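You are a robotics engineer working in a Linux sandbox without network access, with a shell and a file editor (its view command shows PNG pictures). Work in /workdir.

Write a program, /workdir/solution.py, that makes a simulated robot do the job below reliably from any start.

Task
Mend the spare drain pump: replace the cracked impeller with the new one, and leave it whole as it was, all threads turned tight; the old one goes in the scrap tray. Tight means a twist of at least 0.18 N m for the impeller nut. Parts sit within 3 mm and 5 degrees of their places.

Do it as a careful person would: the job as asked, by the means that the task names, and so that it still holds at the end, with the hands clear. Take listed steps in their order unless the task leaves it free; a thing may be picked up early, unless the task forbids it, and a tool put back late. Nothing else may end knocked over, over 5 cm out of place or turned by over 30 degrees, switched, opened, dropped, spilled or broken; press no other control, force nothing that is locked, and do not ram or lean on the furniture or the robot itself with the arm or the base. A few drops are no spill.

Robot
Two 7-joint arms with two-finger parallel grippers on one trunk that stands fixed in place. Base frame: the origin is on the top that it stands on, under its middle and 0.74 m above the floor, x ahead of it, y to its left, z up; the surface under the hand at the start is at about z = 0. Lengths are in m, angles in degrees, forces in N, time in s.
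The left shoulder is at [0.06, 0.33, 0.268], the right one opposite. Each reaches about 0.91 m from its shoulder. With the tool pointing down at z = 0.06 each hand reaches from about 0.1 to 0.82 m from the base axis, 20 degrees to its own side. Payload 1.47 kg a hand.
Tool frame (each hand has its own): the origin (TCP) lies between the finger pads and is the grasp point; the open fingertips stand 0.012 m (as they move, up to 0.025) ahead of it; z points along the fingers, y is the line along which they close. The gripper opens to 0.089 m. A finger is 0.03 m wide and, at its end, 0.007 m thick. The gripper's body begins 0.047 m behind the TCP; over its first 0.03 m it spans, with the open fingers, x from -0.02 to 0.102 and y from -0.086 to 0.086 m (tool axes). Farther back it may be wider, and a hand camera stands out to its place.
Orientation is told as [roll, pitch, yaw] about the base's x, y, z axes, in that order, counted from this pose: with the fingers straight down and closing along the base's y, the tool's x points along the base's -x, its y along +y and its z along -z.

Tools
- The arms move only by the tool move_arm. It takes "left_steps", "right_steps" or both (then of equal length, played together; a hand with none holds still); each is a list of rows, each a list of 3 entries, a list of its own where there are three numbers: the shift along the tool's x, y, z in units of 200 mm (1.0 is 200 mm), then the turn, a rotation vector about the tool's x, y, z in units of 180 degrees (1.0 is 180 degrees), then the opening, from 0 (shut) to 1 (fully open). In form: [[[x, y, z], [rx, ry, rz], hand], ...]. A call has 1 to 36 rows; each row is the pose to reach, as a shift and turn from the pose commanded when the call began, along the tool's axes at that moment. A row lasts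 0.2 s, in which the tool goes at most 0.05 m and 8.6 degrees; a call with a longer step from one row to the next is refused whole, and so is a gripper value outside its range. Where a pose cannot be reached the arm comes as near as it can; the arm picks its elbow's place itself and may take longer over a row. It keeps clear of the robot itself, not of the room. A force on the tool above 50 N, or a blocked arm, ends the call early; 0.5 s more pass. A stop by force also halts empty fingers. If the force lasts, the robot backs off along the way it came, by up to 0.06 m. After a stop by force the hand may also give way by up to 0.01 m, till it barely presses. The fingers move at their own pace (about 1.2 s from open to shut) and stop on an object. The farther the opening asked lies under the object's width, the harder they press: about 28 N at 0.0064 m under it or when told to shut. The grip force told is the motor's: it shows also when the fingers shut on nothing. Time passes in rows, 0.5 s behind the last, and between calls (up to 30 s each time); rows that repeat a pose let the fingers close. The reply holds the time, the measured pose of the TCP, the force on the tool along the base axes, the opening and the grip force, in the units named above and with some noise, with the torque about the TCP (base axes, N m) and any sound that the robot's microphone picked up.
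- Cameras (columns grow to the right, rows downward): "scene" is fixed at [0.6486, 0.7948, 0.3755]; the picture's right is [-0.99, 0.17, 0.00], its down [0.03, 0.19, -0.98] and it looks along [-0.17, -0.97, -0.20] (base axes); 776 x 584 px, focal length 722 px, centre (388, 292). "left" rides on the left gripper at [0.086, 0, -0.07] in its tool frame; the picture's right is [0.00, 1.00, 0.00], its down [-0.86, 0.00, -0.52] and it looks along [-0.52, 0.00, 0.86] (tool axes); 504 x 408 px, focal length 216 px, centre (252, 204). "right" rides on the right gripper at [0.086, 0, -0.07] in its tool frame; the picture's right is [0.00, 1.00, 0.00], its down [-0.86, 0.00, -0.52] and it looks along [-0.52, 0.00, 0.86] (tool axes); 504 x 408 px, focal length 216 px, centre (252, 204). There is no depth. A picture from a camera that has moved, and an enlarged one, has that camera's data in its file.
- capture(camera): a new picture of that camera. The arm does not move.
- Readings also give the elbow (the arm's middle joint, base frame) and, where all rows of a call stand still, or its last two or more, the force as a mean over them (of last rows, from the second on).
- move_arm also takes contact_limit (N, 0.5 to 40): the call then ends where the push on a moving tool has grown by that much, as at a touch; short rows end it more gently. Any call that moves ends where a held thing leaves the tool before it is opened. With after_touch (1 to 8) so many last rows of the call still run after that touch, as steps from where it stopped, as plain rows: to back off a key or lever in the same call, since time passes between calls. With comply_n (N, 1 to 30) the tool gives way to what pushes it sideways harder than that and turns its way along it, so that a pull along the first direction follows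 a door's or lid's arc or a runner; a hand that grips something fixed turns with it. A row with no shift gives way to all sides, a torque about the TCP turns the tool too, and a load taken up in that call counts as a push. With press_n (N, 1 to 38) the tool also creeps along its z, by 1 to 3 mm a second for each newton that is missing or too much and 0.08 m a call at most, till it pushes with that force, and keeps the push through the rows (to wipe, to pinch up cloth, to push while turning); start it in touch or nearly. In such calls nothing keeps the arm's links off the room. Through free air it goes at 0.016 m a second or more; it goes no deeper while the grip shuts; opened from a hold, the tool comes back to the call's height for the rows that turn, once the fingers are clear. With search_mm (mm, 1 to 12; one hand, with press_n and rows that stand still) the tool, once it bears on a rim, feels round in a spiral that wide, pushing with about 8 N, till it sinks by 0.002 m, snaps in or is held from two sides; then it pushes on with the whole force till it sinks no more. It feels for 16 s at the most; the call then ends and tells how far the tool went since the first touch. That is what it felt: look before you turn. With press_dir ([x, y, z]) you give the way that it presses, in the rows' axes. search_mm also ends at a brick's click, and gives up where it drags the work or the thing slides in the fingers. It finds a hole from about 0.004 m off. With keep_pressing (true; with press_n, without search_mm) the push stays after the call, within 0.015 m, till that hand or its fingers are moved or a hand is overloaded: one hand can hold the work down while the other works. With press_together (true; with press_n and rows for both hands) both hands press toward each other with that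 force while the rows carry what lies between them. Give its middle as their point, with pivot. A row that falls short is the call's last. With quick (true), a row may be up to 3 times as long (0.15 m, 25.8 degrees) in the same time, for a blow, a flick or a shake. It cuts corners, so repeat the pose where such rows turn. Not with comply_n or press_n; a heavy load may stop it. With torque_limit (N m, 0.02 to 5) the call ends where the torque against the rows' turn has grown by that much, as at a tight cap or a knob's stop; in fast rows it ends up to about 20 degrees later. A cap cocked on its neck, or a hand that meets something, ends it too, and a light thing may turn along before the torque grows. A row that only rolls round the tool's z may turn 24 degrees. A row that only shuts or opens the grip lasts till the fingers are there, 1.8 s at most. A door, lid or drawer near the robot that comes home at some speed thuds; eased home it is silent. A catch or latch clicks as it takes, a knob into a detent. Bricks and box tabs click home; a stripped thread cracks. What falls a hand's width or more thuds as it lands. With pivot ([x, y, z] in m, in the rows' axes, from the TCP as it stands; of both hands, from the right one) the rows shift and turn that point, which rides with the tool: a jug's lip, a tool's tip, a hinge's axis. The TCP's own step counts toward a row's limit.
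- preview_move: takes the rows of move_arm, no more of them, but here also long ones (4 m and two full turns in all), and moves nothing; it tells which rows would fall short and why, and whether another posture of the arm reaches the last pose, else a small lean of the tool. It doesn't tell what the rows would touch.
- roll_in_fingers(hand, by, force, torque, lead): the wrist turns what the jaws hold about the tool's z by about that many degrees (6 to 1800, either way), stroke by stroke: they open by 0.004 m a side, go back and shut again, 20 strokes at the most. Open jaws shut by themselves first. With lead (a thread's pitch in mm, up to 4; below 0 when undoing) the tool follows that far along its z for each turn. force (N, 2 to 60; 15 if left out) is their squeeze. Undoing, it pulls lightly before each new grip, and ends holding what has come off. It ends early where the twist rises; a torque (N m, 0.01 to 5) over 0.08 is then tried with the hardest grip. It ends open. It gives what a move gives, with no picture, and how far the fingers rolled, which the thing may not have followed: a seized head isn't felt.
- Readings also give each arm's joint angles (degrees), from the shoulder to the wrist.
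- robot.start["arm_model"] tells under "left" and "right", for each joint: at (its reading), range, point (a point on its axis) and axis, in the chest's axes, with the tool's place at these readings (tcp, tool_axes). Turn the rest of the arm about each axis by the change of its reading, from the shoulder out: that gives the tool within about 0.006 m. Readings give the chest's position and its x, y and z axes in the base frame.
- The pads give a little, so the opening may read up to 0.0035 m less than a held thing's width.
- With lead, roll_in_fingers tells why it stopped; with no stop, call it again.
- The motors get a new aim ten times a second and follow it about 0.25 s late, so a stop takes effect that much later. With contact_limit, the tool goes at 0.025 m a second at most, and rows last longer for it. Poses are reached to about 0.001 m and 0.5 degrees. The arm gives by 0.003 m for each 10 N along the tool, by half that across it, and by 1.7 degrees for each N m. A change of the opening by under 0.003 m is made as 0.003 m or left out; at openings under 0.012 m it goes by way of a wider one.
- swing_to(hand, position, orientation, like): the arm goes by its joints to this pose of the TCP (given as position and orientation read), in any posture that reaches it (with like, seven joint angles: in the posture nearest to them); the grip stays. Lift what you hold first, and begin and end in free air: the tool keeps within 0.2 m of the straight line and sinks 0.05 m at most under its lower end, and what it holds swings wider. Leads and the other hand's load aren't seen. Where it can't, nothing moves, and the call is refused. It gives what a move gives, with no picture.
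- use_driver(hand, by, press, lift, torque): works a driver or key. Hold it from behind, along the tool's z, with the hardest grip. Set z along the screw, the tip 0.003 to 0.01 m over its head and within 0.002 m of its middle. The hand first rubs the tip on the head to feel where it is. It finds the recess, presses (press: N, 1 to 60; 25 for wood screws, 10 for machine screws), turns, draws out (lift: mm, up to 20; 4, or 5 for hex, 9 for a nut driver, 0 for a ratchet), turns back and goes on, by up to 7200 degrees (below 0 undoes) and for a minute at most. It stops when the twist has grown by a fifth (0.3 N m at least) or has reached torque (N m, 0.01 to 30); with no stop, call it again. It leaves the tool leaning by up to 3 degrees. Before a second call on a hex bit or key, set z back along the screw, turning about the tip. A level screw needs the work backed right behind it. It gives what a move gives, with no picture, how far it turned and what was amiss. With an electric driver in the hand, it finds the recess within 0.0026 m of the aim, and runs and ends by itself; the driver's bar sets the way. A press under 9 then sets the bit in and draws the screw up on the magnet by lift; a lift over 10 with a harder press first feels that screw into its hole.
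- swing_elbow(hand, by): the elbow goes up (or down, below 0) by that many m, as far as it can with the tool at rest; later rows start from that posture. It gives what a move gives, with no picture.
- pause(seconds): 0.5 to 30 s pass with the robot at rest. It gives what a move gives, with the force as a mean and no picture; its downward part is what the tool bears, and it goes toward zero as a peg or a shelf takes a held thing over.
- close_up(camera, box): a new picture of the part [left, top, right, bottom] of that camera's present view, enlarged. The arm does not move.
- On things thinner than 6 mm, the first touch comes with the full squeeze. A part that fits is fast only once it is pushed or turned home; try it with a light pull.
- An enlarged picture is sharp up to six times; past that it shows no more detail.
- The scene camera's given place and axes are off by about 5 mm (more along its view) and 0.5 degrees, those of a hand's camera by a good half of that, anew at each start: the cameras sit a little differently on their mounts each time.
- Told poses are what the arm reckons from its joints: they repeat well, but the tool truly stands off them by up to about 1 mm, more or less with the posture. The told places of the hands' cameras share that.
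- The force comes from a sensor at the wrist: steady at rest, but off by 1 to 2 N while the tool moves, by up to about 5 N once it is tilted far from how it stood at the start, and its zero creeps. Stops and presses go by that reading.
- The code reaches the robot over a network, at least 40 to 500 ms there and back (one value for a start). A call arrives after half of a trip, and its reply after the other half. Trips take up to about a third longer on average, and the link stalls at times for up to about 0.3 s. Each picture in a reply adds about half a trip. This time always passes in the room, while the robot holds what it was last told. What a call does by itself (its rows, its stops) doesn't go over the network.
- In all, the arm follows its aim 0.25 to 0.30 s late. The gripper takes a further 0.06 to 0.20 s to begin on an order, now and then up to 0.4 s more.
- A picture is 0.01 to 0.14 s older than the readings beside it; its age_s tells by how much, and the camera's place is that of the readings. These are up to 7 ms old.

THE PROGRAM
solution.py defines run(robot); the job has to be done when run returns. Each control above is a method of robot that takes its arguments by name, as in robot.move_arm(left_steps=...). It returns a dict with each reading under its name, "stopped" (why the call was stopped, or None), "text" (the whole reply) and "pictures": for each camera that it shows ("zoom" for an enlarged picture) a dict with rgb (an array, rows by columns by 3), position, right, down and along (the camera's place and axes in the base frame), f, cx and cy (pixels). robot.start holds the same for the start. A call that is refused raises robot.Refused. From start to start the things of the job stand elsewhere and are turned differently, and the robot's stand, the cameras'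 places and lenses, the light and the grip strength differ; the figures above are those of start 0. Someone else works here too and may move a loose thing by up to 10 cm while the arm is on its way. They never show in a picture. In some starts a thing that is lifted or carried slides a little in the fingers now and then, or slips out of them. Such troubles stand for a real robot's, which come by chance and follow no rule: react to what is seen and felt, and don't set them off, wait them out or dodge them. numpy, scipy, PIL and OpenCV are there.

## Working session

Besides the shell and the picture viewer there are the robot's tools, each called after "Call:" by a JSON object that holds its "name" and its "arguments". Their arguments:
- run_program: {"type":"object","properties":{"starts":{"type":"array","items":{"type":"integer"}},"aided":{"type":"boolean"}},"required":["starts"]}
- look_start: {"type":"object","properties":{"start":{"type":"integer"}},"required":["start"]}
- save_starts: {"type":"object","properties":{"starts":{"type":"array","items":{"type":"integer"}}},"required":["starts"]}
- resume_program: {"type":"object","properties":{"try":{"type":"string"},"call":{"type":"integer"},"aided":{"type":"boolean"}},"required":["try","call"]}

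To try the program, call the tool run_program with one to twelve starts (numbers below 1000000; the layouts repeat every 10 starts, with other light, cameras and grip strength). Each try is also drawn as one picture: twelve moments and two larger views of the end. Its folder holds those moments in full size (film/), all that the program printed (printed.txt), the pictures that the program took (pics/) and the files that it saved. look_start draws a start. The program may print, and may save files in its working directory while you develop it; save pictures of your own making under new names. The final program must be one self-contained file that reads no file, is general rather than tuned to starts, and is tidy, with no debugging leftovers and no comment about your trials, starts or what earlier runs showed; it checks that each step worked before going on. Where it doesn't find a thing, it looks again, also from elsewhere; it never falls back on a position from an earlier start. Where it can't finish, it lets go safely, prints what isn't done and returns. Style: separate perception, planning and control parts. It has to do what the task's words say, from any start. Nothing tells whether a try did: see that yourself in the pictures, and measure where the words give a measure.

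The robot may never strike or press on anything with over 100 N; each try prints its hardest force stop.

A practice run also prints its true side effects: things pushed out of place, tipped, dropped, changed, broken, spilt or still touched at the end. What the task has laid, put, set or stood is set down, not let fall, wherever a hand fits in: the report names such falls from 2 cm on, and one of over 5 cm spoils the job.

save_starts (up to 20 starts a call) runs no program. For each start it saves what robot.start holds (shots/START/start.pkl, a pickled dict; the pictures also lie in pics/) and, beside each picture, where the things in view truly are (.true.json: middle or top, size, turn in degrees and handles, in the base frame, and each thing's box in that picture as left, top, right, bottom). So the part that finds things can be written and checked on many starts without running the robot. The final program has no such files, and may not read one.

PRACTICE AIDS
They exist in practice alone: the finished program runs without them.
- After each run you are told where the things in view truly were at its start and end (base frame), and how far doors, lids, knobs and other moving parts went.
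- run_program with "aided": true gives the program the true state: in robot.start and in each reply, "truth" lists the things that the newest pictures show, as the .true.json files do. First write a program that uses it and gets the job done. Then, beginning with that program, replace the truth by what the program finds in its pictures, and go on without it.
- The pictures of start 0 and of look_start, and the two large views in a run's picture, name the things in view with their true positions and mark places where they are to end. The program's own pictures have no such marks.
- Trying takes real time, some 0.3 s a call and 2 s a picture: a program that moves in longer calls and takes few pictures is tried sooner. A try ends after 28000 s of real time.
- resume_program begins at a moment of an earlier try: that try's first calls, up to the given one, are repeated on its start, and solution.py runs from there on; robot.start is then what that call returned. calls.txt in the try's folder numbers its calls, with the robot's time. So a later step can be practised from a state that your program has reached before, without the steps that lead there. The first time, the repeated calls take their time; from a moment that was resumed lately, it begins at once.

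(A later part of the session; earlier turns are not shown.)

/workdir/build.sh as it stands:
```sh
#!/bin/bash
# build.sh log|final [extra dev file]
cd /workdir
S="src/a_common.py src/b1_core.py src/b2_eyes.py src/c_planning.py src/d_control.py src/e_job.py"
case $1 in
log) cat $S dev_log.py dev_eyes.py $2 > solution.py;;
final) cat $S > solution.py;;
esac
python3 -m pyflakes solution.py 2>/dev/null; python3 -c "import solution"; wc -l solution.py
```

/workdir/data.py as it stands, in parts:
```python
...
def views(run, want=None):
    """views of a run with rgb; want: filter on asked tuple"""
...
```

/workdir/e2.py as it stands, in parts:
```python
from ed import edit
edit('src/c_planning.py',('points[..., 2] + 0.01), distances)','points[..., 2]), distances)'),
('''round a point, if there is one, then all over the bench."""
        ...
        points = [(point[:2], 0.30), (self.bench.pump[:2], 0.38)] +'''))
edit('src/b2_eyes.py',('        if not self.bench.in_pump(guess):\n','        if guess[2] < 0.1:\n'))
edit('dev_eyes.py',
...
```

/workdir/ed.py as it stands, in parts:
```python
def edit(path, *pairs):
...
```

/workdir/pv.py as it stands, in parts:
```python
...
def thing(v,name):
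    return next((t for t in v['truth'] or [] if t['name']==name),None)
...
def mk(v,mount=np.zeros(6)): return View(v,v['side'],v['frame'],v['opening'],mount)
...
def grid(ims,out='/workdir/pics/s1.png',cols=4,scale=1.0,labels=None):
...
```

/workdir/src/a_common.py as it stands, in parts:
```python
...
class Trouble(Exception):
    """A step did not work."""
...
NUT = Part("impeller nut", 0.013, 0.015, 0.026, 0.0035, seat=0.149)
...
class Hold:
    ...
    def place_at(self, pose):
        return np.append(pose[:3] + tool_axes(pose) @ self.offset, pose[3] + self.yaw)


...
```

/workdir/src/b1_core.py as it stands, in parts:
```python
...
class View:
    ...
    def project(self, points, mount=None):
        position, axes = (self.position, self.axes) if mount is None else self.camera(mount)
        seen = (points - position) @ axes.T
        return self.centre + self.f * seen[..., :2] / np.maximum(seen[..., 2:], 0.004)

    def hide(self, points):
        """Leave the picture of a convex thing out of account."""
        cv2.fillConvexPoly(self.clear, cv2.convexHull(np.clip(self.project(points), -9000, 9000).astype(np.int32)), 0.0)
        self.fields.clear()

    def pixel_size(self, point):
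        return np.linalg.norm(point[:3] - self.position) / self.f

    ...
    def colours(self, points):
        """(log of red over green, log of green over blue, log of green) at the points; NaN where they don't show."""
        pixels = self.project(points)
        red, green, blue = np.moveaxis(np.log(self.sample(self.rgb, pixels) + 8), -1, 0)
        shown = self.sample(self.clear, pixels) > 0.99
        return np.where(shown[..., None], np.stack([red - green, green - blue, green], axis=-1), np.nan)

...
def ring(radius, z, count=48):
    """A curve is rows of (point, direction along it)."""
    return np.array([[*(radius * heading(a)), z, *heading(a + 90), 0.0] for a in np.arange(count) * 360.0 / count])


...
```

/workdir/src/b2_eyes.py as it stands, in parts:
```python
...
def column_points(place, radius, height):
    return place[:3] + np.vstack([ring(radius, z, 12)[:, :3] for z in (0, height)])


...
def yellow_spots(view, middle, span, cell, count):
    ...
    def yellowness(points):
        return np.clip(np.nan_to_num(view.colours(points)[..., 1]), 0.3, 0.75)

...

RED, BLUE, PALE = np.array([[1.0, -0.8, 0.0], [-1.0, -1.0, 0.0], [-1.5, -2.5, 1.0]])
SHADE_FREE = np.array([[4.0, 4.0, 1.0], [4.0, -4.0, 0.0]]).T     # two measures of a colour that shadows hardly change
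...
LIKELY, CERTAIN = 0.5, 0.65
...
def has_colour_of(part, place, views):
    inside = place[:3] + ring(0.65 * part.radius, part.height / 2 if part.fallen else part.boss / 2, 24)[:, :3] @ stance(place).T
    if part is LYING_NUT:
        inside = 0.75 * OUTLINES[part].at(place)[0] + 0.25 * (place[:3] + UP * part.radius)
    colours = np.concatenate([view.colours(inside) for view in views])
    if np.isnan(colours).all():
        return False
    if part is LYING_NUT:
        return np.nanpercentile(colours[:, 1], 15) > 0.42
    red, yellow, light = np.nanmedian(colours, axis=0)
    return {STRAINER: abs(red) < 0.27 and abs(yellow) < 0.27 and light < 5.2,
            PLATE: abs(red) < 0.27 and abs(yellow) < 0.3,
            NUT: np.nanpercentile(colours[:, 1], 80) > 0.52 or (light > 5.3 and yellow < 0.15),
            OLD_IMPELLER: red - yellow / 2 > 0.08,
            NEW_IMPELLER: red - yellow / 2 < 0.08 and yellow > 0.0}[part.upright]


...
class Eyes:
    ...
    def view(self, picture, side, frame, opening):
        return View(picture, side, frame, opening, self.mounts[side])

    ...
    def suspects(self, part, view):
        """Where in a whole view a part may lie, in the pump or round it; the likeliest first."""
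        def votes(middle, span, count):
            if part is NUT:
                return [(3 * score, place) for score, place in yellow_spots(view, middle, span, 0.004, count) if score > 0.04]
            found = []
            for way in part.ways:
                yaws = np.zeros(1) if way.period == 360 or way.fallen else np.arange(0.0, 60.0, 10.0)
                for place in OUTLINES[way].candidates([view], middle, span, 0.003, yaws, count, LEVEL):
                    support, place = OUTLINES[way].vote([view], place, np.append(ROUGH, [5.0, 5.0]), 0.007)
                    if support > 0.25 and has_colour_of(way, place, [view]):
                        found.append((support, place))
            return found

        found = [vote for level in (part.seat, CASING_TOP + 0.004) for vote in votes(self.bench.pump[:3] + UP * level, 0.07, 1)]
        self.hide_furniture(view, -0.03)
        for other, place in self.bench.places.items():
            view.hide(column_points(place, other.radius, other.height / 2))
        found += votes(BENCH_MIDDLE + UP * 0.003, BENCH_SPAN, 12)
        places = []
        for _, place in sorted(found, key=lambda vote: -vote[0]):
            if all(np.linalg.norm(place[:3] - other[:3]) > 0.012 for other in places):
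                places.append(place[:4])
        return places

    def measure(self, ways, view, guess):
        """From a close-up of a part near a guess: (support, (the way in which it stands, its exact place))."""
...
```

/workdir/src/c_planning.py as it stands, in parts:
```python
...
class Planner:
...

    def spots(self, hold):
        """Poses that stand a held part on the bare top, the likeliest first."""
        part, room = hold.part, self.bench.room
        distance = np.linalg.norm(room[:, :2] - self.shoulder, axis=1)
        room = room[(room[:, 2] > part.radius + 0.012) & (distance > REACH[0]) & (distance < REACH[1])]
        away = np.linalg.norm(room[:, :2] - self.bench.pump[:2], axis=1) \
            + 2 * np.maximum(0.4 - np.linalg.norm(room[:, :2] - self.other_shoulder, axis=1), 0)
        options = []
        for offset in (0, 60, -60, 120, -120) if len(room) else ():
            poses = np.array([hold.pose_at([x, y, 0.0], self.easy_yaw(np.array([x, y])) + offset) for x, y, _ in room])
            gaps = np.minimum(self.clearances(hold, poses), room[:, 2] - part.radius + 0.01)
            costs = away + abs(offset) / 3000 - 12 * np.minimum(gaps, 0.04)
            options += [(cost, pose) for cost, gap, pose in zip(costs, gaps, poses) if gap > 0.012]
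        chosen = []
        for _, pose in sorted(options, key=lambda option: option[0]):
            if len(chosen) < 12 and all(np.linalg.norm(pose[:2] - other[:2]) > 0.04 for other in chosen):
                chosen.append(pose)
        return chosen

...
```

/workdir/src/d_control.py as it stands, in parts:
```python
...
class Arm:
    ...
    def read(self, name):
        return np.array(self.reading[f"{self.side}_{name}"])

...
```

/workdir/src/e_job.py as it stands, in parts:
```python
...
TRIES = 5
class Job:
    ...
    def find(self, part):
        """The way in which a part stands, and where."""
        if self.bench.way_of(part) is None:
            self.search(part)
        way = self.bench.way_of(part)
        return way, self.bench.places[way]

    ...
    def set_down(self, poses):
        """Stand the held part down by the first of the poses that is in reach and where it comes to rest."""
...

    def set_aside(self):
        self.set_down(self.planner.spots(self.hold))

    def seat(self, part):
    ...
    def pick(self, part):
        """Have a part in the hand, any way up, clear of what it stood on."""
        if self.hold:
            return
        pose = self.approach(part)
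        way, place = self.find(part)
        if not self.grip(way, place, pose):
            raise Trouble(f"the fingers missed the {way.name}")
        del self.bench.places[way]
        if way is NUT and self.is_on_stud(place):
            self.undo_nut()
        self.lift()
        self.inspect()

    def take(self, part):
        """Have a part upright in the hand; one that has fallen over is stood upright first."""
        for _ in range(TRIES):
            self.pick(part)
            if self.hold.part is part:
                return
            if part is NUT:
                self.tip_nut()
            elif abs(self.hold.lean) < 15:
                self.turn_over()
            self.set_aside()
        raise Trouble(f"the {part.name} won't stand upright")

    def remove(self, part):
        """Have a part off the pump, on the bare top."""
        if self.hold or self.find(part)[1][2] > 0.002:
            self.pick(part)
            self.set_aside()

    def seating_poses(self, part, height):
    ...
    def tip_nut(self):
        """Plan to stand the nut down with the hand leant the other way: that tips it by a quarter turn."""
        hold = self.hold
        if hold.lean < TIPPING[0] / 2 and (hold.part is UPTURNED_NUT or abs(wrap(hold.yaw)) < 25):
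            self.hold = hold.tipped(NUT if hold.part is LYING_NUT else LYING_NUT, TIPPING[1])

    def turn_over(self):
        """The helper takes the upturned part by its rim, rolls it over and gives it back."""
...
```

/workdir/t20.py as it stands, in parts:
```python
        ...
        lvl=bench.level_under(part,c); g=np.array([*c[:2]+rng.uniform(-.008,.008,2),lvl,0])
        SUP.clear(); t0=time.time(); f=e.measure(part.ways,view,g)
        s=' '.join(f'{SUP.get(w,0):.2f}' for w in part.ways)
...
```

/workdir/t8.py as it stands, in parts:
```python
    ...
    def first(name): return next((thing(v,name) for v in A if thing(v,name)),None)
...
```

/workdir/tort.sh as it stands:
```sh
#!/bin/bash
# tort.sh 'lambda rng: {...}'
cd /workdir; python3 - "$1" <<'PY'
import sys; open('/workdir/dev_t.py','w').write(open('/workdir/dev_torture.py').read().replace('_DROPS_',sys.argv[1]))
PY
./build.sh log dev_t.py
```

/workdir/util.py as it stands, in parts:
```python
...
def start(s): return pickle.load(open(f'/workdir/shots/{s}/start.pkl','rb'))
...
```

```bash
cd /workdir && cp -r src keep/src_v2a && cat ed.py && cat > e3.py <<'E'
from ed import edit
edit('src/b2_eyes.py',
("np.clip(np.nan_to_num(view.colours(points)[..., 1]), 0.3, 0.75)", "np.clip(np.nan_to_num(view.colours(points) @ YELLOW), 0.15, 0.5)"),
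("RED, BLUE, PALE = np.array([[1.0, -0.8, 0.0], [-1.0, -1.0, 0.0], [-1.5, -2.5, 1.0]])",
 "RED, YELLOW, BLUE, PALE = np.array([[1.0, -0.8, 0.0], [-1.0, 1.0, 0.0], [-1.0, -1.0, 0.0], [-1.5, -2.5, 1.0]])"),
("return np.nanpercentile(colours[:, 1], 15) > 0.42", "return np.nanpercentile(colours @ YELLOW, 15) > 0.25"),
("NUT: np.nanpercentile(colours[:, 1], 80) > 0.52 or (light > 5.3 and yellow < 0.15),", "NUT: np.nanpercentile(colours @ YELLOW, 80) > 0.33 or (light > 5.3 and red < 0.1),"),
("""        for other, place in self.bench.places.items():
            view.hide(column_points(place, other.radius, other.height / 2))
""","""        for other, place in self.bench.places.items() if part is not NUT else ():
            view.hide(column_points(place, other.radius, other.height / 2))
"""),
("if score > 0.04]","if score > 0.03]"),
)
edit('src/c_planning.py',
('''    def spots(self, hold):
        """Poses that stand a held part on the bare top, the likeliest first."""''','''    def spots(self, hold, start):
        """Poses that stand a held part on the bare top, the likeliest first."""'''),
("""        away = np.linalg.norm(room[:, :2] - self.bench.pump[:2], axis=1) \\
""","""        away = 0.7 * np.linalg.norm(room[:, :2] - start[:2], axis=1) + 0.3 * np.linalg.norm(room[:, :2] - self.bench.pump[:2], axis=1) \\
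"""))
edit('src/e_job.py',
("""    def set_aside(self):
        self.set_down(self.planner.spots(self.hold))
""",'''    def set_aside(self, righting=True):
        """Stand the held part on the bare top; one that has fallen over is turned towards upright on the way."""
        if righting and self.hold.part.fallen is NUT:
            self.tip_nut()
        elif righting and self.hold.part.fallen and abs(self.hold.lean) < 15:
            self.turn_over()
        self.set_down(self.planner.spots(self.hold, self.hold.place_at(self.arm.pose)))
'''),
("""            if part is NUT:
                self.tip_nut()
            elif abs(self.hold.lean) < 15:
                self.turn_over()
            self.set_aside()
""","""            self.set_aside()
"""),
('''        """Have a part off the pump, on the bare top."""
        if self.hold or self.find(part)[1][2] > 0.002:
            self.pick(part)
            self.set_aside()
''','''        """Have a part off the pump, upright on the bare top."""
        for _ in range(TRIES):
            if not self.hold and self.find(part)[0] is part and self.bench.places[part][2] < 0.002:
                return
            self.pick(part)
            self.set_aside()
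        raise Trouble(f"the {part.name} won't stand upright")
'''),
("""        if self.hold:
            self.set_aside()
        if self.arm:""","""        if self.hold:
            self.set_aside(righting=False)
        if self.arm:"""))
E
python3 e3.py
python3 - <<'E'
s=open('/workdir/t20.py').read()
s=s.replace("f=e.measure(part.ways,view,g)","sup,f=e.measure(part.ways,view,g); f=f if sup>LIKELY else None")
open('/workdir/t20.py','w').write(s)
E
(python3 t20.py 0 nut > o0.txt 2>&1 & python3 t20.py 1 nut > o1.txt 2>&1; wait); cat o0.txt o1.txt | cut -c1-130
```

```text
def edit(path, *pairs):
    s=open(path).read()
    for p in pairs:
        if len(p)==2:
            assert p[0] in s, p[0][:70]
            s=s.replace(p[0],p[1],1)
        else:
            i=s.index(p[0]); j=s.index(p[1],i) if p[1] else len(s); s=s[:i]+p[2]+s[j:]
    open(path,'w').write(s)
51 far impeller  90 OK  nut on its s err [-1. -2.  0.] tilt 0 yaw 54 | 0.49 0.41 0.76 1.2s
51 far impeller  90 OK  nut on its s err [-1. -3.  0.] tilt 0 yaw 57 | 0.47 0.45 0.57 4.2s
51 far impeller  90 OK  nut on its s err [-0. -3.  0.] tilt 0 yaw 55 | 0.46 0.50 0.64 4.3s
51 far impeller  90 BAD None | 0.00 0.00 0.00 2.9s
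51 near impeller  90 BAD None | 0.00 0.00 0.00 3.0s
51 near impeller  90 OK  nut on its s err [-1. -3.  0.] tilt 0 yaw 58 | 0.56 0.48 0.55 4.2s
56 far impeller  0 BAD impeller nut err [ -1.  -5. -10.] tilt 3 yaw -0 | 0.77 0.43 0.41 2.3s
56 far impeller  0 BAD impeller nut err [-1. -1. -9.] tilt 1 yaw -0 | 0.65 0.49 0.41 2.4s
58 far impeller  180 OK  upturned nut err [-0. -1. -1.] tilt 0 yaw -0 | 0.39 0.52 0.00 4.3s
58 far impeller  180 OK  upturned nut err [ 0. -1. -1.] tilt 0 yaw -0 | 0.55 0.71 0.38 2.0s
58 far impeller  180 OK  upturned nut err [ 0. -1. -1.] tilt 0 yaw 0 | 0.64 0.82 0.48 2.1s
58 near impeller  180 OK  upturned nut err [-1. -0. -1.] tilt 0 yaw -0 | 0.69 0.92 0.47 2.2s
58 near impeller  180 OK  upturned nut err [-1. -0. -1.] tilt 0 yaw -0 | 0.54 0.68 0.00 2.3s
64 near impeller  0 BAD None | 0.39 0.33 0.00 4.8s
60 far impeller  171 BAD upturned nut err [-1.  4.  9.] tilt 0 yaw 0 | 0.57 0.69 0.45 2.1s
60 far impeller  171 OK  upturned nut err [1. 1. 5.] tilt 10 yaw -0 | 0.66 0.82 0.44 4.4s
60 far impeller  171 BAD upturned nut err [-5.  2.  9.] tilt 0 yaw -0 | 0.69 0.69 0.47 2.0s
60 far impeller  171 BAD upturned nut err [-3. -3.  9.] tilt 0 yaw 0 | 0.56 0.70 0.43 2.1s
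60 near impeller  171 OK  upturned nut err [1. 0. 4.] tilt 9 yaw -0 | 0.58 0.81 0.50 4.4s
60 near impeller  171 OK  upturned nut err [-1.  1.  3.] tilt 3 yaw -0 | 0.57 0.68 0.45 2.1s
53 far impeller  90 OK  nut on its s err [-2. -2.  0.] tilt 0 yaw 20 | 0.37 0.38 0.73 1.3s
53 far impeller  90 OK  nut on its s err [-1. -1. -0.] tilt 0 yaw 17 | 0.44 0.41 0.56 4.2s
53 far impeller  90 OK  nut on its s err [-1. -1.  0.] tilt 0 yaw 22 | 0.58 0.47 0.61 4.3s
53 near impeller  90 OK  nut on its s err [-1. -1.  0.] tilt 0 yaw 21 | 0.51 0.50 0.65 5.1s
53 near impeller  90 OK  nut on its s err [-2. -0. -0.] tilt 0 yaw 24 | 0.47 0.46 0.56 5.0s
70 far impeller  180 OK  upturned nut err [-2.  1. -1.] tilt 0 yaw -0 | 0.63 0.86 0.47 2.0s
70 far impeller  180 OK  upturned nut err [-1.  0. -1.] tilt 0 yaw -0 | 0.60 0.85 0.47 2.0s
70 far impeller  180 OK  upturned nut err [-1.  1. -1.] tilt 0 yaw 0 | 0.61 0.78 0.50 2.0s
70 far impeller  180 OK  upturned nut err [-1.  1. -1.] tilt 0 yaw -0 | 0.78 0.83 0.42 1.8s
70 near impeller  180 OK  upturned nut err [-0.  0. -1.] tilt 0 yaw -0 | 0.65 0.87 0.44 2.3s
70 near impeller  180 OK  upturned nut err [-1. -0. -1.] tilt 0 yaw -0 | 0.49 0.69 0.35 2.4s
```

```bash
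cd /workdir && (python3 t23.py 0 > o0.txt 2>&1 & python3 t23.py 1 > o1.txt 2>&1; wait); grep -h 'impeller n' o0.txt o1.txt | cut -c1-130; tail -3 o0.txt
```

```text
51 impeller n 90 None/14v1.0 0/14v1.0 4/14v1.0 None/14v0.0 0.8s
54 impeller n 0 0/13v1.0 0/13v1.0 0/13v1.0 0/13v1.0 0.8s
56 impeller n 0 0/13v1.0 0/12v1.0 0/13v1.0 0/13v1.0 0.9s
58 impeller n 180 6/13v1.0 1/5v0.2 0/14v1.0 0/13v1.0 0.8s
64 impeller n 0 0/14v1.0 0/14v1.0 0/13v1.0 0/13v1.0 0.8s
60 impeller n 171 0/8v1.0 0/5v1.0 0/9v1.0 0/13v1.0 0.0s
53 impeller n 90 0/13v1.0 0/7v0.6 0/13v1.0 0/12v1.0 0.8s
59 impeller n 0 0/14v1.0 0/6v1.0 0/14v1.0 0/6v1.0 0.9s
70 impeller n 180 0/5v1.0 0/5v1.0 0/6v1.0 0/14v1.0 0.0s
64 impeller n 0 0/14v1.0 0/14v1.0 0/13v1.0 0/13v1.0 0.8s
64 cracked im 9 0/5v1.0 0/3v1.0 0/4v1.0 0/1v1.0 0.8s
64 new impell 78 7/18v1.0 8/16v1.0 0/10v1.0 0.8s
```

```bash
cd /workdir && cat > t26.py <<'E'
from pv import *
import sys,glob
ims=[];lab=[]
for r in sorted(glob.glob('runs/02[67]*'))+sorted(glob.glob('runs/028*')):
    r=os.path.basename(r)
    if r[-2:] not in ('51','58','64'): continue
    for v in data.views(r,lambda a:a[0] in('near','far','locate') and 'nut' in a[1]):
        t=thing(v,'impeller nut')
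        if not t: continue
        view=mk(v,v['mount']); c=np.array(t['centre']); px=view.project(c); h=int(0.035/view.pixel_size(c))
        if not (0<px[0]<504 and 0<px[1]<408): continue
        im=cv2.resize(cv2.getRectSubPix(v['rgb'],(2*h,2*h),tuple(px)),(150,150),interpolation=cv2.INTER_CUBIC)
        a=view.colours(c+np.vstack([ring(q,0.002,24)[:,:3] for q in (.006,.0085)]))
        ims.append(im); lab.append(f"{r[-2:]} {v['asked'][0][0][:3]} {np.nanmedian(a@YELLOW):.2f} {np.nanmedian(a[:,2]):.1f}")
grid(ims[:40],cols=10,labels=lab[:40])
E
python3 t26.py 2>/dev/null
```

```text
(no output)
```

View /workdir/pics/s1.png

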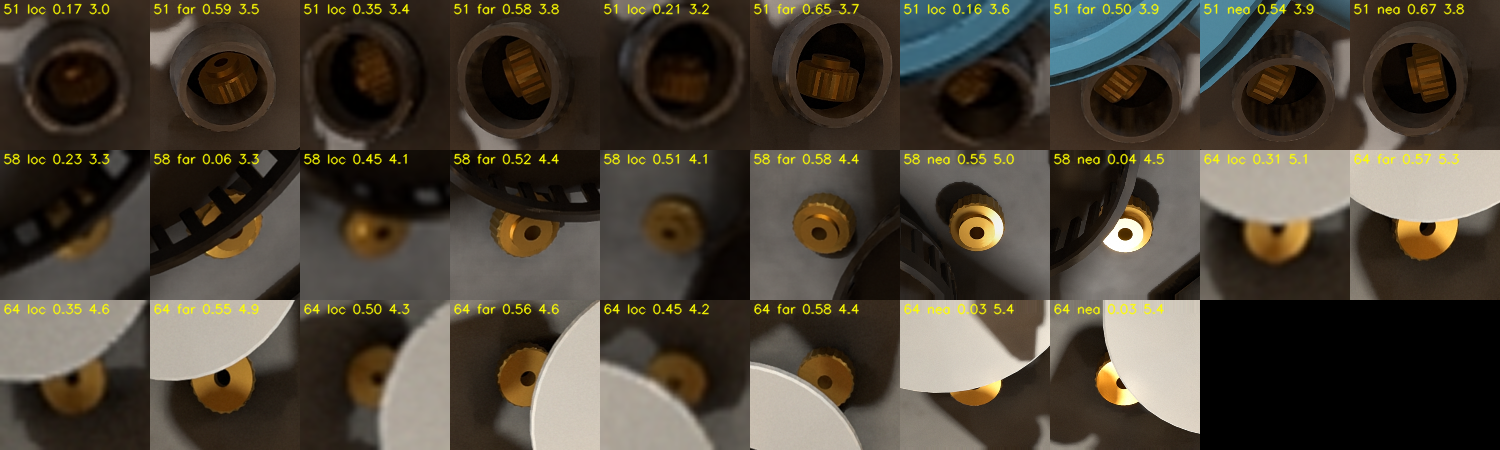

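```bash
cd /workdir && ./tort.sh 'lambda rng: {NUT:(int(rng.integers(1,3)),rng.uniform(.055,.08))}' && cat lg.py slips.py
```

```text
1948 solution.py
import sys,re
# lg.py run first last [width] : compact log between call numbers
d,a,b=sys.argv[1],int(sys.argv[2]),int(sys.argv[3]); w=int(sys.argv[4]) if len(sys.argv)>4 else 170
n=0
for l in open(f'/workdir/runs/{d}/log.txt'):
    m=re.match(r'\s*(\d+) ',l)
    if m: n=int(m.group(1))
    if a<=n<=b:
        l=l.rstrip()
        if 'raise_elbow' in l and len(sys.argv)<6: continue
        if len(sys.argv)<6: l=re.sub(r' q [-0-9 ]* ez [0-9.]*','',l)
        l=re.sub(r'stopped in row (\d+) \(\w+ hand\): (the force on the tool changed|the torque|the held|it sank|.{40}).*?(  heard.*| the \w+ tool went.*)?$',lambda m:f'STOP{m.group(1)} '+{'the force on the tool changed':'touch','the torque':'torque','the held':'LEFT'}.get(m.group(2),m.group(2))+(m.group(3) or ''),l)
        l=re.sub(r'<\S+','',l,count=1).replace('hand would fall short','short').replace('the arm would meet','meets').replace('no clear posture reaches the last pose from here','none')
        print(l[:w])
import glob,re,numpy as np,sys
for f in sorted(glob.glob(f'runs/{sys.argv[1]}*/log.txt')):
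    out=[];prev='';n=0;lifts=0
    for l in open(f):
        m=re.match(r'\s*(\d+) [\d.]+ [lr] (\S+)',l)
        if m:
            n=m.group(1); lifts+= m.group(2).startswith('lift')
            if 'left the tool' in l: out.append(f"OUT@{n}:{m.group(2).split('<')[0]}/{re.search(r'in row (.+?) ',l).group(1)}of{l.split()[4]}")
        m=re.search(r'hold \[.*?\] (\S+) (\S+) change \[(.*?)\] (\S+)',l)
        if m:
            c=np.array(m.group(3).split(),float)*1000
            if np.abs(c).max()>1.8: out.append(f'slide@{n}:{c[[0,2]].round(1)}')
    print(f.split('/')[1],lifts//2,*out)
```

Call:
{"name": "run_program", "arguments": {"starts": [53,58,60,70], "aided": true}}

```text
start 53: the program ran to its end; ended at 710 s after 356 calls; force stops 0; side effects: none; picture: runs/029_start53/film.png
truly, at the start (base frame, m): new impeller middle [0.046, -0.228, 0.012], turned 91.0 degrees; pump strainer middle [0.13, 0.08, 0.168], turned -90.0 degrees; scrap tray inside top [0.201, -0.1, 0.004], turned -89.0 degrees; drain pump leaflet middle [0.438, -0.05, 0.133], turned -101.0 degrees; scrap tray middle [0.201, -0.1, 0.014], turned -89.0 degrees
truly, at the end (base frame, m): inlet plate middle [0.125, 0.08, 0.155], turned -90.0 degrees; impeller nut middle [0.13, 0.08, 0.157], turned 5.0 degrees; pump strainer middle [0.13, 0.08, 0.168], turned -89.0 degrees; cracked impeller middle [0.203, -0.101, 0.016], turned -41.0 degrees; scrap tray middle [0.201, -0.1, 0.014], turned -89.0 degrees
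sight_strainer 15 !! plan {'impeller nut': (2, 0.06035150160120445)}
fit_impeller 143 Trouble: the fingers missed the new impeller.
fit_nut 196 !! drop impeller nut d 0.07 z 0.22
fit_nut 200 Trouble: the impeller nut slipped from the fingers.
fit_strainer 313 Trouble: the strainer slipped from the fingers.
withdraw 356 The pump is mended.

start 58: the program ran to its end; ended at 1102 s after 753 calls; force stops 0; side effects: none; picture: runs/029_start58/film.png
truly, at the start (base frame, m): new impeller middle [0.08, -0.2, 0.012], turned -50.0 degrees; pump strainer middle [0.13, 0.03, 0.168], turned -90.0 degrees; scrap tray inside top [0.257, -0.187, 0.004], turned -121.0 degrees; drain pump leaflet middle [0.476, -0.176, 0.133], turned -93.0 degrees; scrap tray middle [0.257, -0.187, 0.014], turned -121.0 degrees
truly, at the end (base frame, m): new impeller middle [0.13, 0.03, 0.137], turned 90.0 degrees; inlet plate middle [0.298, 0.012, 0.013], turned -26.0 degrees; impeller nut middle [0.485, 0.114, 0.013], turned -63.0 degrees; pump strainer middle [0.329, 0.165, 0.024], turned -44.0 degrees; cracked impeller middle [0.255, -0.187, 0.016], turned -81.0 degrees; scrap tray inside top [0.257, -0.187, 0.004], turned -121.0 degrees; drain pump leaflet middle [0.476, -0.176, 0.133], turned -93.0 degrees
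sight_strainer 15 !! plan {'impeller nut': (2, 0.06403814940494573)}
fit_nut 155 Trouble: the fingers missed the impeller nut.
fit_nut 168 !! drop impeller nut d 0.07 z 0.22
fit_nut 172 Trouble: the impeller nut slipped from the fingers.
fit_nut 248 Trouble: the impeller nut won't stand upright.
fit_nut 752 Trouble: the impeller nut slipped from the fingers.
withdraw 753 Not done: tighten the nut; put back the inlet plate; put back the strainer.

start 60: the program ran to its end; ended at 550 s after 256 calls; force stops 0; side effects: none; picture: runs/029_start60/film.png
truly, at the start (base frame, m): new impeller middle [0.531, 0.046, 0.012], turned -113.0 degrees; inlet plate middle [0.424, -0.13, 0.155], turned 90.0 degrees; pump strainer middle [0.42, -0.13, 0.168], turned 90.0 degrees; scrap tray inside top [0.374, 0.104, 0.004], turned 99.0 degrees; drain pump leaflet middle [0.177, 0.009, 0.133], turned 90.0 degrees; scrap tray middle [0.374, 0.104, 0.014], turned 99.0 degrees
truly, at the end (base frame, m): new impeller middle [0.42, -0.13, 0.137], turned -89.0 degrees; inlet plate middle [0.425, -0.13, 0.155], turned 90.0 degrees; pump strainer middle [0.42, -0.13, 0.168], turned 86.0 degrees; cracked impeller middle [0.374, 0.102, 0.016], turned 110.0 degrees; scrap tray inside top [0.374, 0.104, 0.004], turned 99.0 degrees; drain pump leaflet middle [0.177, 0.009, 0.133], turned 90.0 degrees
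sight_strainer 15 !! plan {'impeller nut': (1, 0.06343986506033066)}
strainer_off 40 Trouble: the strainer slipped from the fingers.
plate_off 66 Trouble: the inlet plate slipped from the fingers.
nut_off 96 Trouble: the impeller nut slipped from the fingers.
nut_off 108 !! drop impeller nut d 0.06 z 0.23
nut_off 112 Trouble: the impeller nut slipped from the fingers.
withdraw 256 The pump is mended.

start 70: the program ran to its end; ended at 477 s after 264 calls; force stops 0; side effects: none; picture: runs/029_start70/film.png
truly, at the start (base frame, m): new impeller middle [0.531, 0.046, 0.012], turned -113.0 degrees; inlet plate middle [0.424, -0.13, 0.155], turned 90.0 degrees; pump strainer middle [0.42, -0.13, 0.168], turned 90.0 degrees; scrap tray inside top [0.374, 0.104, 0.004], turned 99.0 degrees; drain pump leaflet middle [0.177, 0.009, 0.133], turned 90.0 degrees; scrap tray middle [0.374, 0.104, 0.014], turned 99.0 degrees
truly, at the end (base frame, m): new impeller middle [0.42, -0.13, 0.137], turned -90.0 degrees; inlet plate middle [0.424, -0.13, 0.155], turned 91.0 degrees; pump strainer middle [0.42, -0.13, 0.168], turned 89.0 degrees; cracked impeller middle [0.372, 0.104, 0.016], turned 115.0 degrees; scrap tray inside top [0.374, 0.104, 0.004], turned 99.0 degrees; drain pump leaflet middle [0.177, 0.009, 0.133], turned 90.0 degrees; small green t-shirt middle [0.374, 0.634, 0.002], its own corners (two of the hem, then the upper outer ends) [[0.624, 0.497, 0.002], [0.584, 0.828, 0.002], [0.229, 0.871, 0.003], [0.291, 0.37, 0.003]], the middle of its top edge [0.173, 0.609, 0.002], 100% lying open
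sight_strainer 15 !! plan {'impeller nut': (2, 0.06685106588989752)}
fit_nut 151 !! drop impeller nut d 0.06 z 0.22
fit_nut 155 Trouble: the impeller nut slipped from the fingers.
withdraw 264 The pump is mended.
```

```bash
cd /workdir && python3 lg.py 029_start58 140 275 175 | grep -v '  [0-9]* .* look' | cut -c1-175 | head -150
```

```text
140 242.3 l travel 24 p 0.1298 0.0295 0.2326 o 0.0 0.0 72.8 F 0.2 0.3 -0.5 Tz -0.01 w 0.0269 g 27.9 |
      hold [0.0003 0.     0.0403] 107.1 0.0 change [ 0.0003  0.     -0.0006] -0.3 [np.float64(0.7)] err [ 0.  -1.   0.3] -0.2 tilt 0
143 244.4 l bring 1 p 0.1291 0.0291 0.2076 o 0.0 0.0 73.2 F 0.0 0.7 -0.4 Tz 0.0 w 0.0269 g 28.2 |
144 251.2 l lower 31 contact=4 p 0.13 0.0294 0.1657 o 0.0 0.0 73.2 F -0.1 1.1 0.0 Tz -0.01 w 0.0269 g 27.9 | STOP31 touch
145 252.6 l fit 4 press_n=8 p 0.1302 0.0289 0.1657 o 0.0 0.1 73.2 F -1.6 2.2 7.4 Tz 0.01 w 0.0269 g 27.9 |
146 253.4 l relax 1 p 0.1296 0.0293 0.1657 o -0.1 0.1 73.2 F 1.2 -0.4 1.7 Tz -0.01 w 0.0269 g 28.3 |
147 255.0 l release 3 p 0.1301 0.0304 0.2247 o -0.1 0.0 73.2 F -0.3 0.7 -0.3 Tz -0.01 w 0.0476 g 0.1 |
      measure new impeller [  0.1294   0.0295   0.125  180.3248] 0.82 err [-0.6 -1.5  0. ] 0.3 tilt 0
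=== fit_nut call 148 t 255.0
150 260.5 l travel 19 p 0.4791 0.151 0.0872 o -0.1 -0.1 156.9 F 0.1 0.6 -0.1 Tz 0.0 w 0.0887 g 0.0 |
      measure impeller nut [  0.4789   0.1497   0.     233.9602] 0.96 err [-0.1 -0.3 -0.5] 1.0 tilt 0
152 262.4 l grip 3 p 0.4779 0.1507 0.0514 o -0.1 0.0 156.9 F 0.3 0.7 -0.2 Tz -0.01 w 0.0476 g 0.1 |
153 264.2 l grip 6 contact=5 p 0.4788 0.1504 0.0275 o -0.1 0.0 156.9 F 0.3 0.6 0.1 Tz -0.01 w 0.0476 g 0.1 |
154 265.6 l grip 1 p 0.4788 0.1503 0.0274 o -0.1 0.0 156.9 F 0.1 0.8 0.3 Tz -0.01 w 0.0 g 22.1 |
155 267.6 l grip 3 p 0.4779 0.1503 0.0875 o -0.1 0.0 156.9 F 0.1 0.7 0.0 Tz -0.01 w 0.0479 g 0.1 |
Trouble: the fingers missed the impeller nut.
157 270.4 l travel 6 p 0.4796 0.1498 0.088 o -0.1 0.0 156.9 F 0.1 0.8 -0.2 Tz -0.01 w 0.0887 g 0.0 |
      measure impeller nut [  0.473    0.1626   0.     233.9601] 0.0 err [56.  67.6 -0.5] 1.0 tilt 0
      suspects impeller nut [0.436 0.096 0.003 0.   ] [0.396 0.112 0.003 0.   ] [ 0.228 -0.04   0.003  0.   ] true ([0.417, 0.095, 0.008], 0)
      measure impeller nut [  0.4167   0.0935   0.     233.9599] 0.9 err [-0.3 -1.5 -0.5] 1.0 tilt 0
162 279.2 l travel 22 p 0.4161 0.0936 0.0885 o -0.1 0.1 -53.7 F 0.3 1.1 0.2 Tz -0.02 w 0.0887 g 0.0 |
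      measure impeller nut [  0.4174   0.0938   0.     233.9596] 0.89 err [ 0.4 -1.2 -0.5] 1.0 tilt 0
164 284.2 l grip 3 p 0.4176 0.0933 0.0518 o -0.1 0.1 -53.8 F -0.2 0.5 -0.1 Tz 0.0 w 0.0483 g 0.1 |
165 286.1 l grip 6 contact=5 p 0.4171 0.0942 0.028 o -0.1 0.1 -53.8 F -0.1 0.7 0.0 Tz 0.0 w 0.0483 g 0.0 |
166 287.5 l grip 1 p 0.4172 0.094 0.028 o -0.1 0.1 -53.6 F -0.1 0.5 0.4 Tz -0.01 w 0.0252 g 27.7 |
167 289.1 l lift 5 p 0.4173 0.0939 0.0442 o -0.1 0.1 -53.6 F -0.2 0.4 -0.9 Tz -0.01 w 0.0252 g 27.7 |
168 289.9 l lift 1 p 0.4167 0.0942 0.0688 o -0.1 0.1 -53.6 F 0.3 0.7 -0.6 Tz -0.01 w 0.0252 g 28.2 |
      hold [ 0.0002 -0.      0.028 ] -72.5 0.0 change [ 0.0002 -0.     -0.0001] -0.0 [np.float64(0.89)] err [-0.5 -0.6  0.3] 1.9 tilt 0
!! drop impeller nut d 0.07 z 0.22
171 294.1 l travel 17 p 0.1294 0.0291 0.2191 o 0.3 0.0 -136.9 F 0.2 0.6 0.0 Tz -0.01 w 0.0564 g 0.0 |
172 295.7 l check_grip 2 p 0.1291 0.0296 0.2591 o 0.2 0.0 -136.9 F -0.4 1.1 -0.3 Tz -0.01 w 0.0887 g 0.1 |
Trouble: the impeller nut slipped from the fingers.
      suspects impeller nut [0.1536 0.0376 0.149  0.    ] [ 0.14  -0.56   0.003  0.   ] [ 0.248 -0.456  0.003  0.   ] true ([0.156, 0.035, 0.146], 178)
      measure upturned nut [  0.1587   0.0383   0.149  150.5548] 0.69 err [ 2.7  3.3 10.5] -70.4 tilt 178
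176 300.6 l travel 9 p 0.1787 0.0413 0.2363 o 0.0 -12.0 -171.3 F 0.0 0.8 -0.2 Tz 0.02 w 0.0887 g 0.1 |
      measure upturned nut [  0.157    0.035    0.1405 150.5556  -0.3754   2.7414] 0.81 err [1.3 0.1 2. ] -70.4 tilt 178
178 305.1 l grip 3 p 0.1701 0.037 0.1907 o -0.2 -11.9 -171.2 F 0.0 0.8 0.0 Tz 0.01 w 0.0483 g 0.1 |
179 306.9 l grip 6 contact=5 p 0.1651 0.0357 0.1681 o -0.1 -11.9 -171.3 F -0.3 0.5 1.0 Tz -0.01 w 0.0483 g 0.3 |
180 308.4 l grip 1 p 0.1659 0.0357 0.1699 o 0.2 -11.8 -171.2 F 1.8 0.7 4.4 Tz 0.01 w 0.0258 g 27.7 |
181 310.1 l lift 5 p 0.1653 0.036 0.1844 o 0.1 -11.8 -171.3 F 0.4 0.9 -0.2 Tz 0.01 w 0.0258 g 27.4 |
182 310.8 l lift 1 p 0.1703 0.0375 0.2073 o 0.1 -11.9 -171.2 F 0.0 0.6 -0.9 Tz 0.0 w 0.0258 g 28.1 |
184 318.5 l travel 29 p 0.5093 0.1393 0.056 o 0.0 60.2 30.3 F 0.4 1.1 -0.5 Tz 0.04 w 0.0258 g 28.0 |
186 321.0 l set_down 2 p 0.4645 0.1141 0.0442 o 0.1 60.1 30.3 F 0.4 1.3 -0.2 Tz 0.07 w 0.0258 g 27.5 |
187 322.7 l lower 7 contact=4 p 0.464 0.1126 0.0312 o 0.1 60.2 29.8 F 0.9 0.9 0.4 Tz 0.0 w 0.0258 g 27.3 | STOP5 touch
188 324.6 l release 3 p 0.5085 0.1389 0.0609 o 0.1 60.2 29.8 F 0.4 0.7 -0.2 Tz 0.0 w 0.0479 g 0.1 |
190 333.1 l travel 31 p 0.4746 0.1204 0.0864 o 0.1 -18.1 -150.0 F 0.2 0.8 0.1 Tz 0.01 w 0.0887 g 0.1 |
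      measure nut on its side [ 0.4514  0.0972  0.     30.959 ] 0.73 err [-2.6 -1.8  0. ] -0.0 tilt 90
193 338.4 l grip 3 p 0.4673 0.1057 0.0527 o -0.1 -17.8 -150.0 F -0.1 0.6 -0.3 Tz 0.0 w 0.0476 g 0.1 |
194 340.4 l grip 7 contact=5 p 0.4608 0.1025 0.029 o -0.1 -17.8 -150.0 F 0.1 1.0 -0.3 Tz 0.01 w 0.0476 g 0.0 |
195 341.8 l grip 1 p 0.4603 0.1021 0.0298 o -0.1 -17.8 -150.0 F 0.5 0.7 0.1 Tz -0.01 w 0.0258 g 28.2 |
196 343.2 l lift 4 p 0.4607 0.1023 0.0455 o -0.1 -17.8 -150.0 F 0.4 1.2 -0.7 Tz 0.01 w 0.0258 g 28.4 |
197 344.0 l lift 1 p 0.4665 0.1058 0.0686 o 0.3 -18.1 -150.2 F 0.2 0.8 -0.2 Tz 0.0 w 0.0258 g 27.9 |
199 346.0 l travel 3 p 0.5044 0.1363 0.0867 o -0.2 -18.2 -146.5 F -0.1 1.0 -0.4 Tz 0.01 w 0.0258 g 28.3 |
201 348.0 l set_down 1 p 0.4886 0.125 0.0483 o -0.1 -18.0 -146.6 F 0.5 0.6 -0.8 Tz -0.01 w 0.0258 g 27.5 |
202 349.8 l lower 7 contact=4 p 0.4893 0.1256 0.0295 o -0.1 -18.1 -146.5 F 0.7 0.7 0.5 Tz 0.0 w 0.0258 g 28.2 | STOP6 touch
203 351.4 l release 3 p 0.5042 0.1361 0.0863 o -0.1 -18.0 -146.5 F 0.0 0.9 0.1 Tz 0.0 w 0.0476 g 0.2 |
205 353.9 l travel 4 p 0.5041 0.1365 0.0865 o -0.1 -18.1 -145.8 F 0.2 0.5 -0.1 Tz -0.01 w 0.0887 g 0.0 |
      measure nut on its side [ 0.4817  0.1178  0.     33.7432] 0.73 err [-2.3 -2.2  0. ] -0.3 tilt 90
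208 358.9 l grip 3 p 0.4965 0.1282 0.052 o 0.0 -18.0 -145.3 F 0.3 0.9 0.1 Tz 0.01 w 0.0479 g 0.0 |
209 360.7 l grip 6 contact=5 p 0.4909 0.1237 0.0299 o 0.0 -17.9 -145.3 F 0.4 0.9 0.2 Tz 0.01 w 0.0479 g 0.1 |
210 362.1 l grip 1 p 0.4908 0.1238 0.0297 o 0.0 -17.9 -145.3 F 0.3 0.9 0.2 Tz 0.0 w 0.0252 g 27.9 |
211 363.4 l lift 4 p 0.4905 0.124 0.0454 o 0.0 -17.9 -145.8 F 0.2 0.7 -0.7 Tz 0.0 w 0.0252 g 27.7 |
212 364.2 l lift 1 p 0.4963 0.1273 0.0685 o 0.0 -17.9 -145.8 F 0.8 1.0 -0.3 Tz -0.01 w 0.0252 g 27.9 |
214 366.4 l travel 3 p 0.5042 0.136 0.0872 o -0.1 -18.1 -146.7 F 0.3 0.7 -0.7 Tz 0.0 w 0.0252 g 28.5 |
216 368.4 l set_down 1 p 0.4886 0.1252 0.0479 o -0.1 -18.1 -146.8 F 0.2 0.8 -0.5 Tz 0.01 w 0.0252 g 28.1 |
217 370.2 l lower 7 contact=4 p 0.489 0.1264 0.0295 o -0.1 -18.1 -146.2 F 0.0 1.4 0.8 Tz 0.03 w 0.0252 g 27.9 | STOP6 touch
218 372.0 l release 3 p 0.5041 0.1364 0.0871 o 0.0 -18.0 -146.2 F -0.1 0.8 0.4 Tz 0.01 w 0.0483 g 0.1 |
220 374.2 l travel 4 p 0.5043 0.1362 0.0867 o 0.0 -18.0 -147.2 F -0.1 0.8 0.2 Tz 0.01 w 0.0884 g 0.1 |
      measure nut on its side [ 0.4807  0.1207  0.     33.4326] 0.74 err [-1.3 -1.3  0. ] 0.4 tilt 90
223 378.7 l grip 3 p 0.4957 0.1297 0.0531 o 0.0 -18.0 -147.2 F 0.3 1.2 0.1 Tz 0.02 w 0.0483 g 0.0 |
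224 380.7 l grip 7 contact=5 p 0.4894 0.1258 0.0294 o 0.0 -18.0 -147.3 F 0.4 1.2 0.1 Tz 0.03 w 0.0483 g 0.0 |
225 382.1 l grip 1 p 0.4896 0.1261 0.0295 o 0.0 -18.0 -147.2 F 0.3 1.1 0.0 Tz 0.02 w 0.0252 g 28.2 |
226 383.4 l lift 4 p 0.4895 0.1268 0.0453 o 0.0 -18.0 -147.2 F 0.0 0.8 -0.7 Tz 0.01 w 0.0252 g 28.1 |
227 384.2 l lift 1 p 0.4956 0.1304 0.0684 o 0.0 -18.0 -147.2 F 0.5 0.8 -0.5 Tz 0.0 w 0.0252 g 28.4 |
229 386.4 l travel 3 p 0.5041 0.1363 0.0865 o -0.1 -18.1 -146.7 F 0.0 0.9 -0.4 Tz 0.02 w 0.0252 g 28.4 |
231 388.3 l set_down 1 p 0.4895 0.1253 0.0478 o 0.3 -17.9 -146.8 F -0.1 1.5 -0.9 Tz 0.03 w 0.0252 g 28.0 |
232 390.2 l lower 7 contact=4 p 0.4892 0.126 0.0295 o 0.2 -18.0 -146.4 F 0.3 1.0 0.3 Tz -0.01 w 0.0252 g 28.1 | STOP7 touch
233 391.9 l release 3 p 0.504 0.1361 0.0868 o 0.2 -17.9 -146.4 F -0.2 0.8 0.2 Tz 0.01 w 0.0483 g 0.1 |
235 394.2 l travel 4 p 0.5041 0.1363 0.0865 o 0.2 -18.0 -145.8 F 0.2 0.7 0.0 Tz 0.01 w 0.0884 g 0.0 |
      measure nut on its side [ 0.4808  0.1201  0.     34.0521] 0.74 err [-1.2 -1.9  0. ] 0.1 tilt 90
238 398.8 l grip 3 p 0.4954 0.1295 0.0518 o 0.1 -18.1 -145.9 F 0.5 0.9 0.1 Tz 0.0 w 0.0483 g 0.0 |
239 400.8 l grip 7 contact=5 p 0.4892 0.1265 0.0296 o 0.2 -18.1 -145.9 F 0.5 0.5 0.3 Tz -0.01 w 0.0483 g 0.1 |
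240 402.2 l grip 1 p 0.4892 0.1266 0.0296 o 0.2 -18.1 -145.9 F 0.7 0.6 0.2 Tz -0.01 w 0.0252 g 27.8 |
241 403.6 l lift 4 p 0.4897 0.1256 0.0456 o -0.3 -17.8 -145.8 F 0.1 1.0 -0.4 Tz 0.01 w 0.0252 g 27.8 |
242 404.4 l lift 1 p 0.4949 0.1304 0.0683 o 0.1 -18.3 -145.9 F 0.7 0.5 -0.5 Tz -0.02 w 0.0252 g 27.7 |
244 406.4 l travel 3 p 0.505 0.136 0.0868 o -0.1 -18.0 -146.6 F -0.1 0.5 -0.9 Tz 0.0 w 0.0252 g 28.2 |
246 408.4 l set_down 1 p 0.4897 0.1256 0.0478 o -0.1 -17.8 -146.6 F 0.0 0.7 -0.7 Tz 0.01 w 0.0252 g 27.8 |
247 410.3 l lower 7 contact=4 p 0.4885 0.1248 0.0296 o -0.1 -18.0 -146.7 F -0.1 0.6 0.8 Tz 0.03 w 0.0252 g 27.4 | STOP6 touch
248 411.9 l release 3 p 0.5038 0.1357 0.0867 o 0.0 -17.9 -146.7 F 0.0 0.8 -0.2 Tz 0.01 w 0.0483 g 0.2 |
Trouble: the impeller nut won't stand upright.
250 414.6 l travel 5 p 0.5043 0.1366 0.0865 o -0.1 -18.0 -146.7 F 0.2 0.8 0.0 Tz 0.0 w 0.0884 g 0.0 |
      measure nut on its side [ 0.4795  0.1198  0.     33.1885] 0.76 err [-1.5 -1.2  0. ] 0.2 tilt 90
253 418.9 l grip 3 p 0.4939 0.1287 0.0521 o -0.1 -18.0 -146.7 F 0.0 0.3 0.0 Tz -0.01 w 0.0483 g 0.0 |
254 420.7 l grip 6 contact=5 p 0.4881 0.1258 0.03 o -0.1 -18.0 -146.7 F 0.2 1.0 0.3 Tz 0.02 w 0.0483 g 0.1 |
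255 422.1 l grip 1 p 0.4879 0.1258 0.0298 o -0.1 -18.0 -146.7 F 0.1 0.9 0.2 Tz 0.01 w 0.0252 g 27.4 |
256 423.5 l lift 4 p 0.4886 0.1256 0.0454 o -0.1 -18.0 -146.7 F 0.1 0.3 -0.3 Tz -0.01 w 0.0252 g 28.6 |
257 424.3 l lift 1 p 0.4942 0.1301 0.0689 o -0.1 -18.0 -146.2 F 0.2 0.9 -0.3 Tz 0.0 w 0.0252 g 27.4 |
259 426.5 l travel 3 p 0.5039 0.136 0.0865 o -0.1 -18.0 -146.2 F -0.1 0.4 -0.6 Tz 0.01 w 0.0252 g 27.5 |
261 428.5 l set_down 1 p 0.4891 0.1258 0.0477 o 0.3 -18.1 -146.8 F 0.3 0.3 -0.5 Tz 0.0 w 0.0252 g 27.4 |
262 430.4 l lower 7 contact=4 p 0.4887 0.1251 0.0296 o 0.4 -18.3 -146.8 F 0.2 1.0 0.8 Tz 0.03 w 0.0252 g 27.3 | STOP6 touch
263 432.2 l release 3 p 0.5038 0.1358 0.0873 o 0.0 -17.9 -146.7 F -0.1 0.8 0.0 Tz 0.0 w 0.0483 g 0.2 |
265 434.6 l travel 5 p 0.5042 0.1362 0.0863 o 0.0 -18.0 -146.7 F 0.1 0.6 0.2 Tz 0.0 w 0.0884 g 0.0 |
      measure nut on its side [ 0.4797  0.1203  0.     33.0613] 0.72 err [-2.3 -1.7  0. ] 0.1 tilt 90
268 439.6 l grip 3 p 0.4952 0.1298 0.0524 o -0.1 -18.0 -146.7 F 0.0 0.8 0.0 Tz 0.01 w 0.0483 g 0.0 |
269 441.6 l grip 7 contact=5 p 0.4881 0.1261 0.029 o -0.1 -18.0 -146.7 F 0.4 0.7 0.2 Tz 0.0 w 0.0483 g 0.1 |
270 443.1 l grip 1 p 0.488 0.1261 0.029 o -0.1 -18.0 -146.7 F 0.3 0.9 0.0 Tz 0.0 w 0.0252 g 27.9 |
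271 444.5 l lift 4 p 0.489 0.1259 0.046 o 0.0 -17.9 -146.7 F 0.5 0.6 -0.7 Tz -0.01 w 0.0252 g 28.2 |
272 445.3 l lift 1 p 0.4941 0.1298 0.0683 o 0.2 -18.2 -147.1 F 0.0 0.5 -0.4 Tz -0.01 w 0.0252 g 27.9 |
274 447.4 l travel 3 p 0.5041 0.136 0.0867 o 0.1 -17.9 -146.5 F 0.4 0.7 -0.4 Tz 0.0 w 0.0252 g 28.0 |
```

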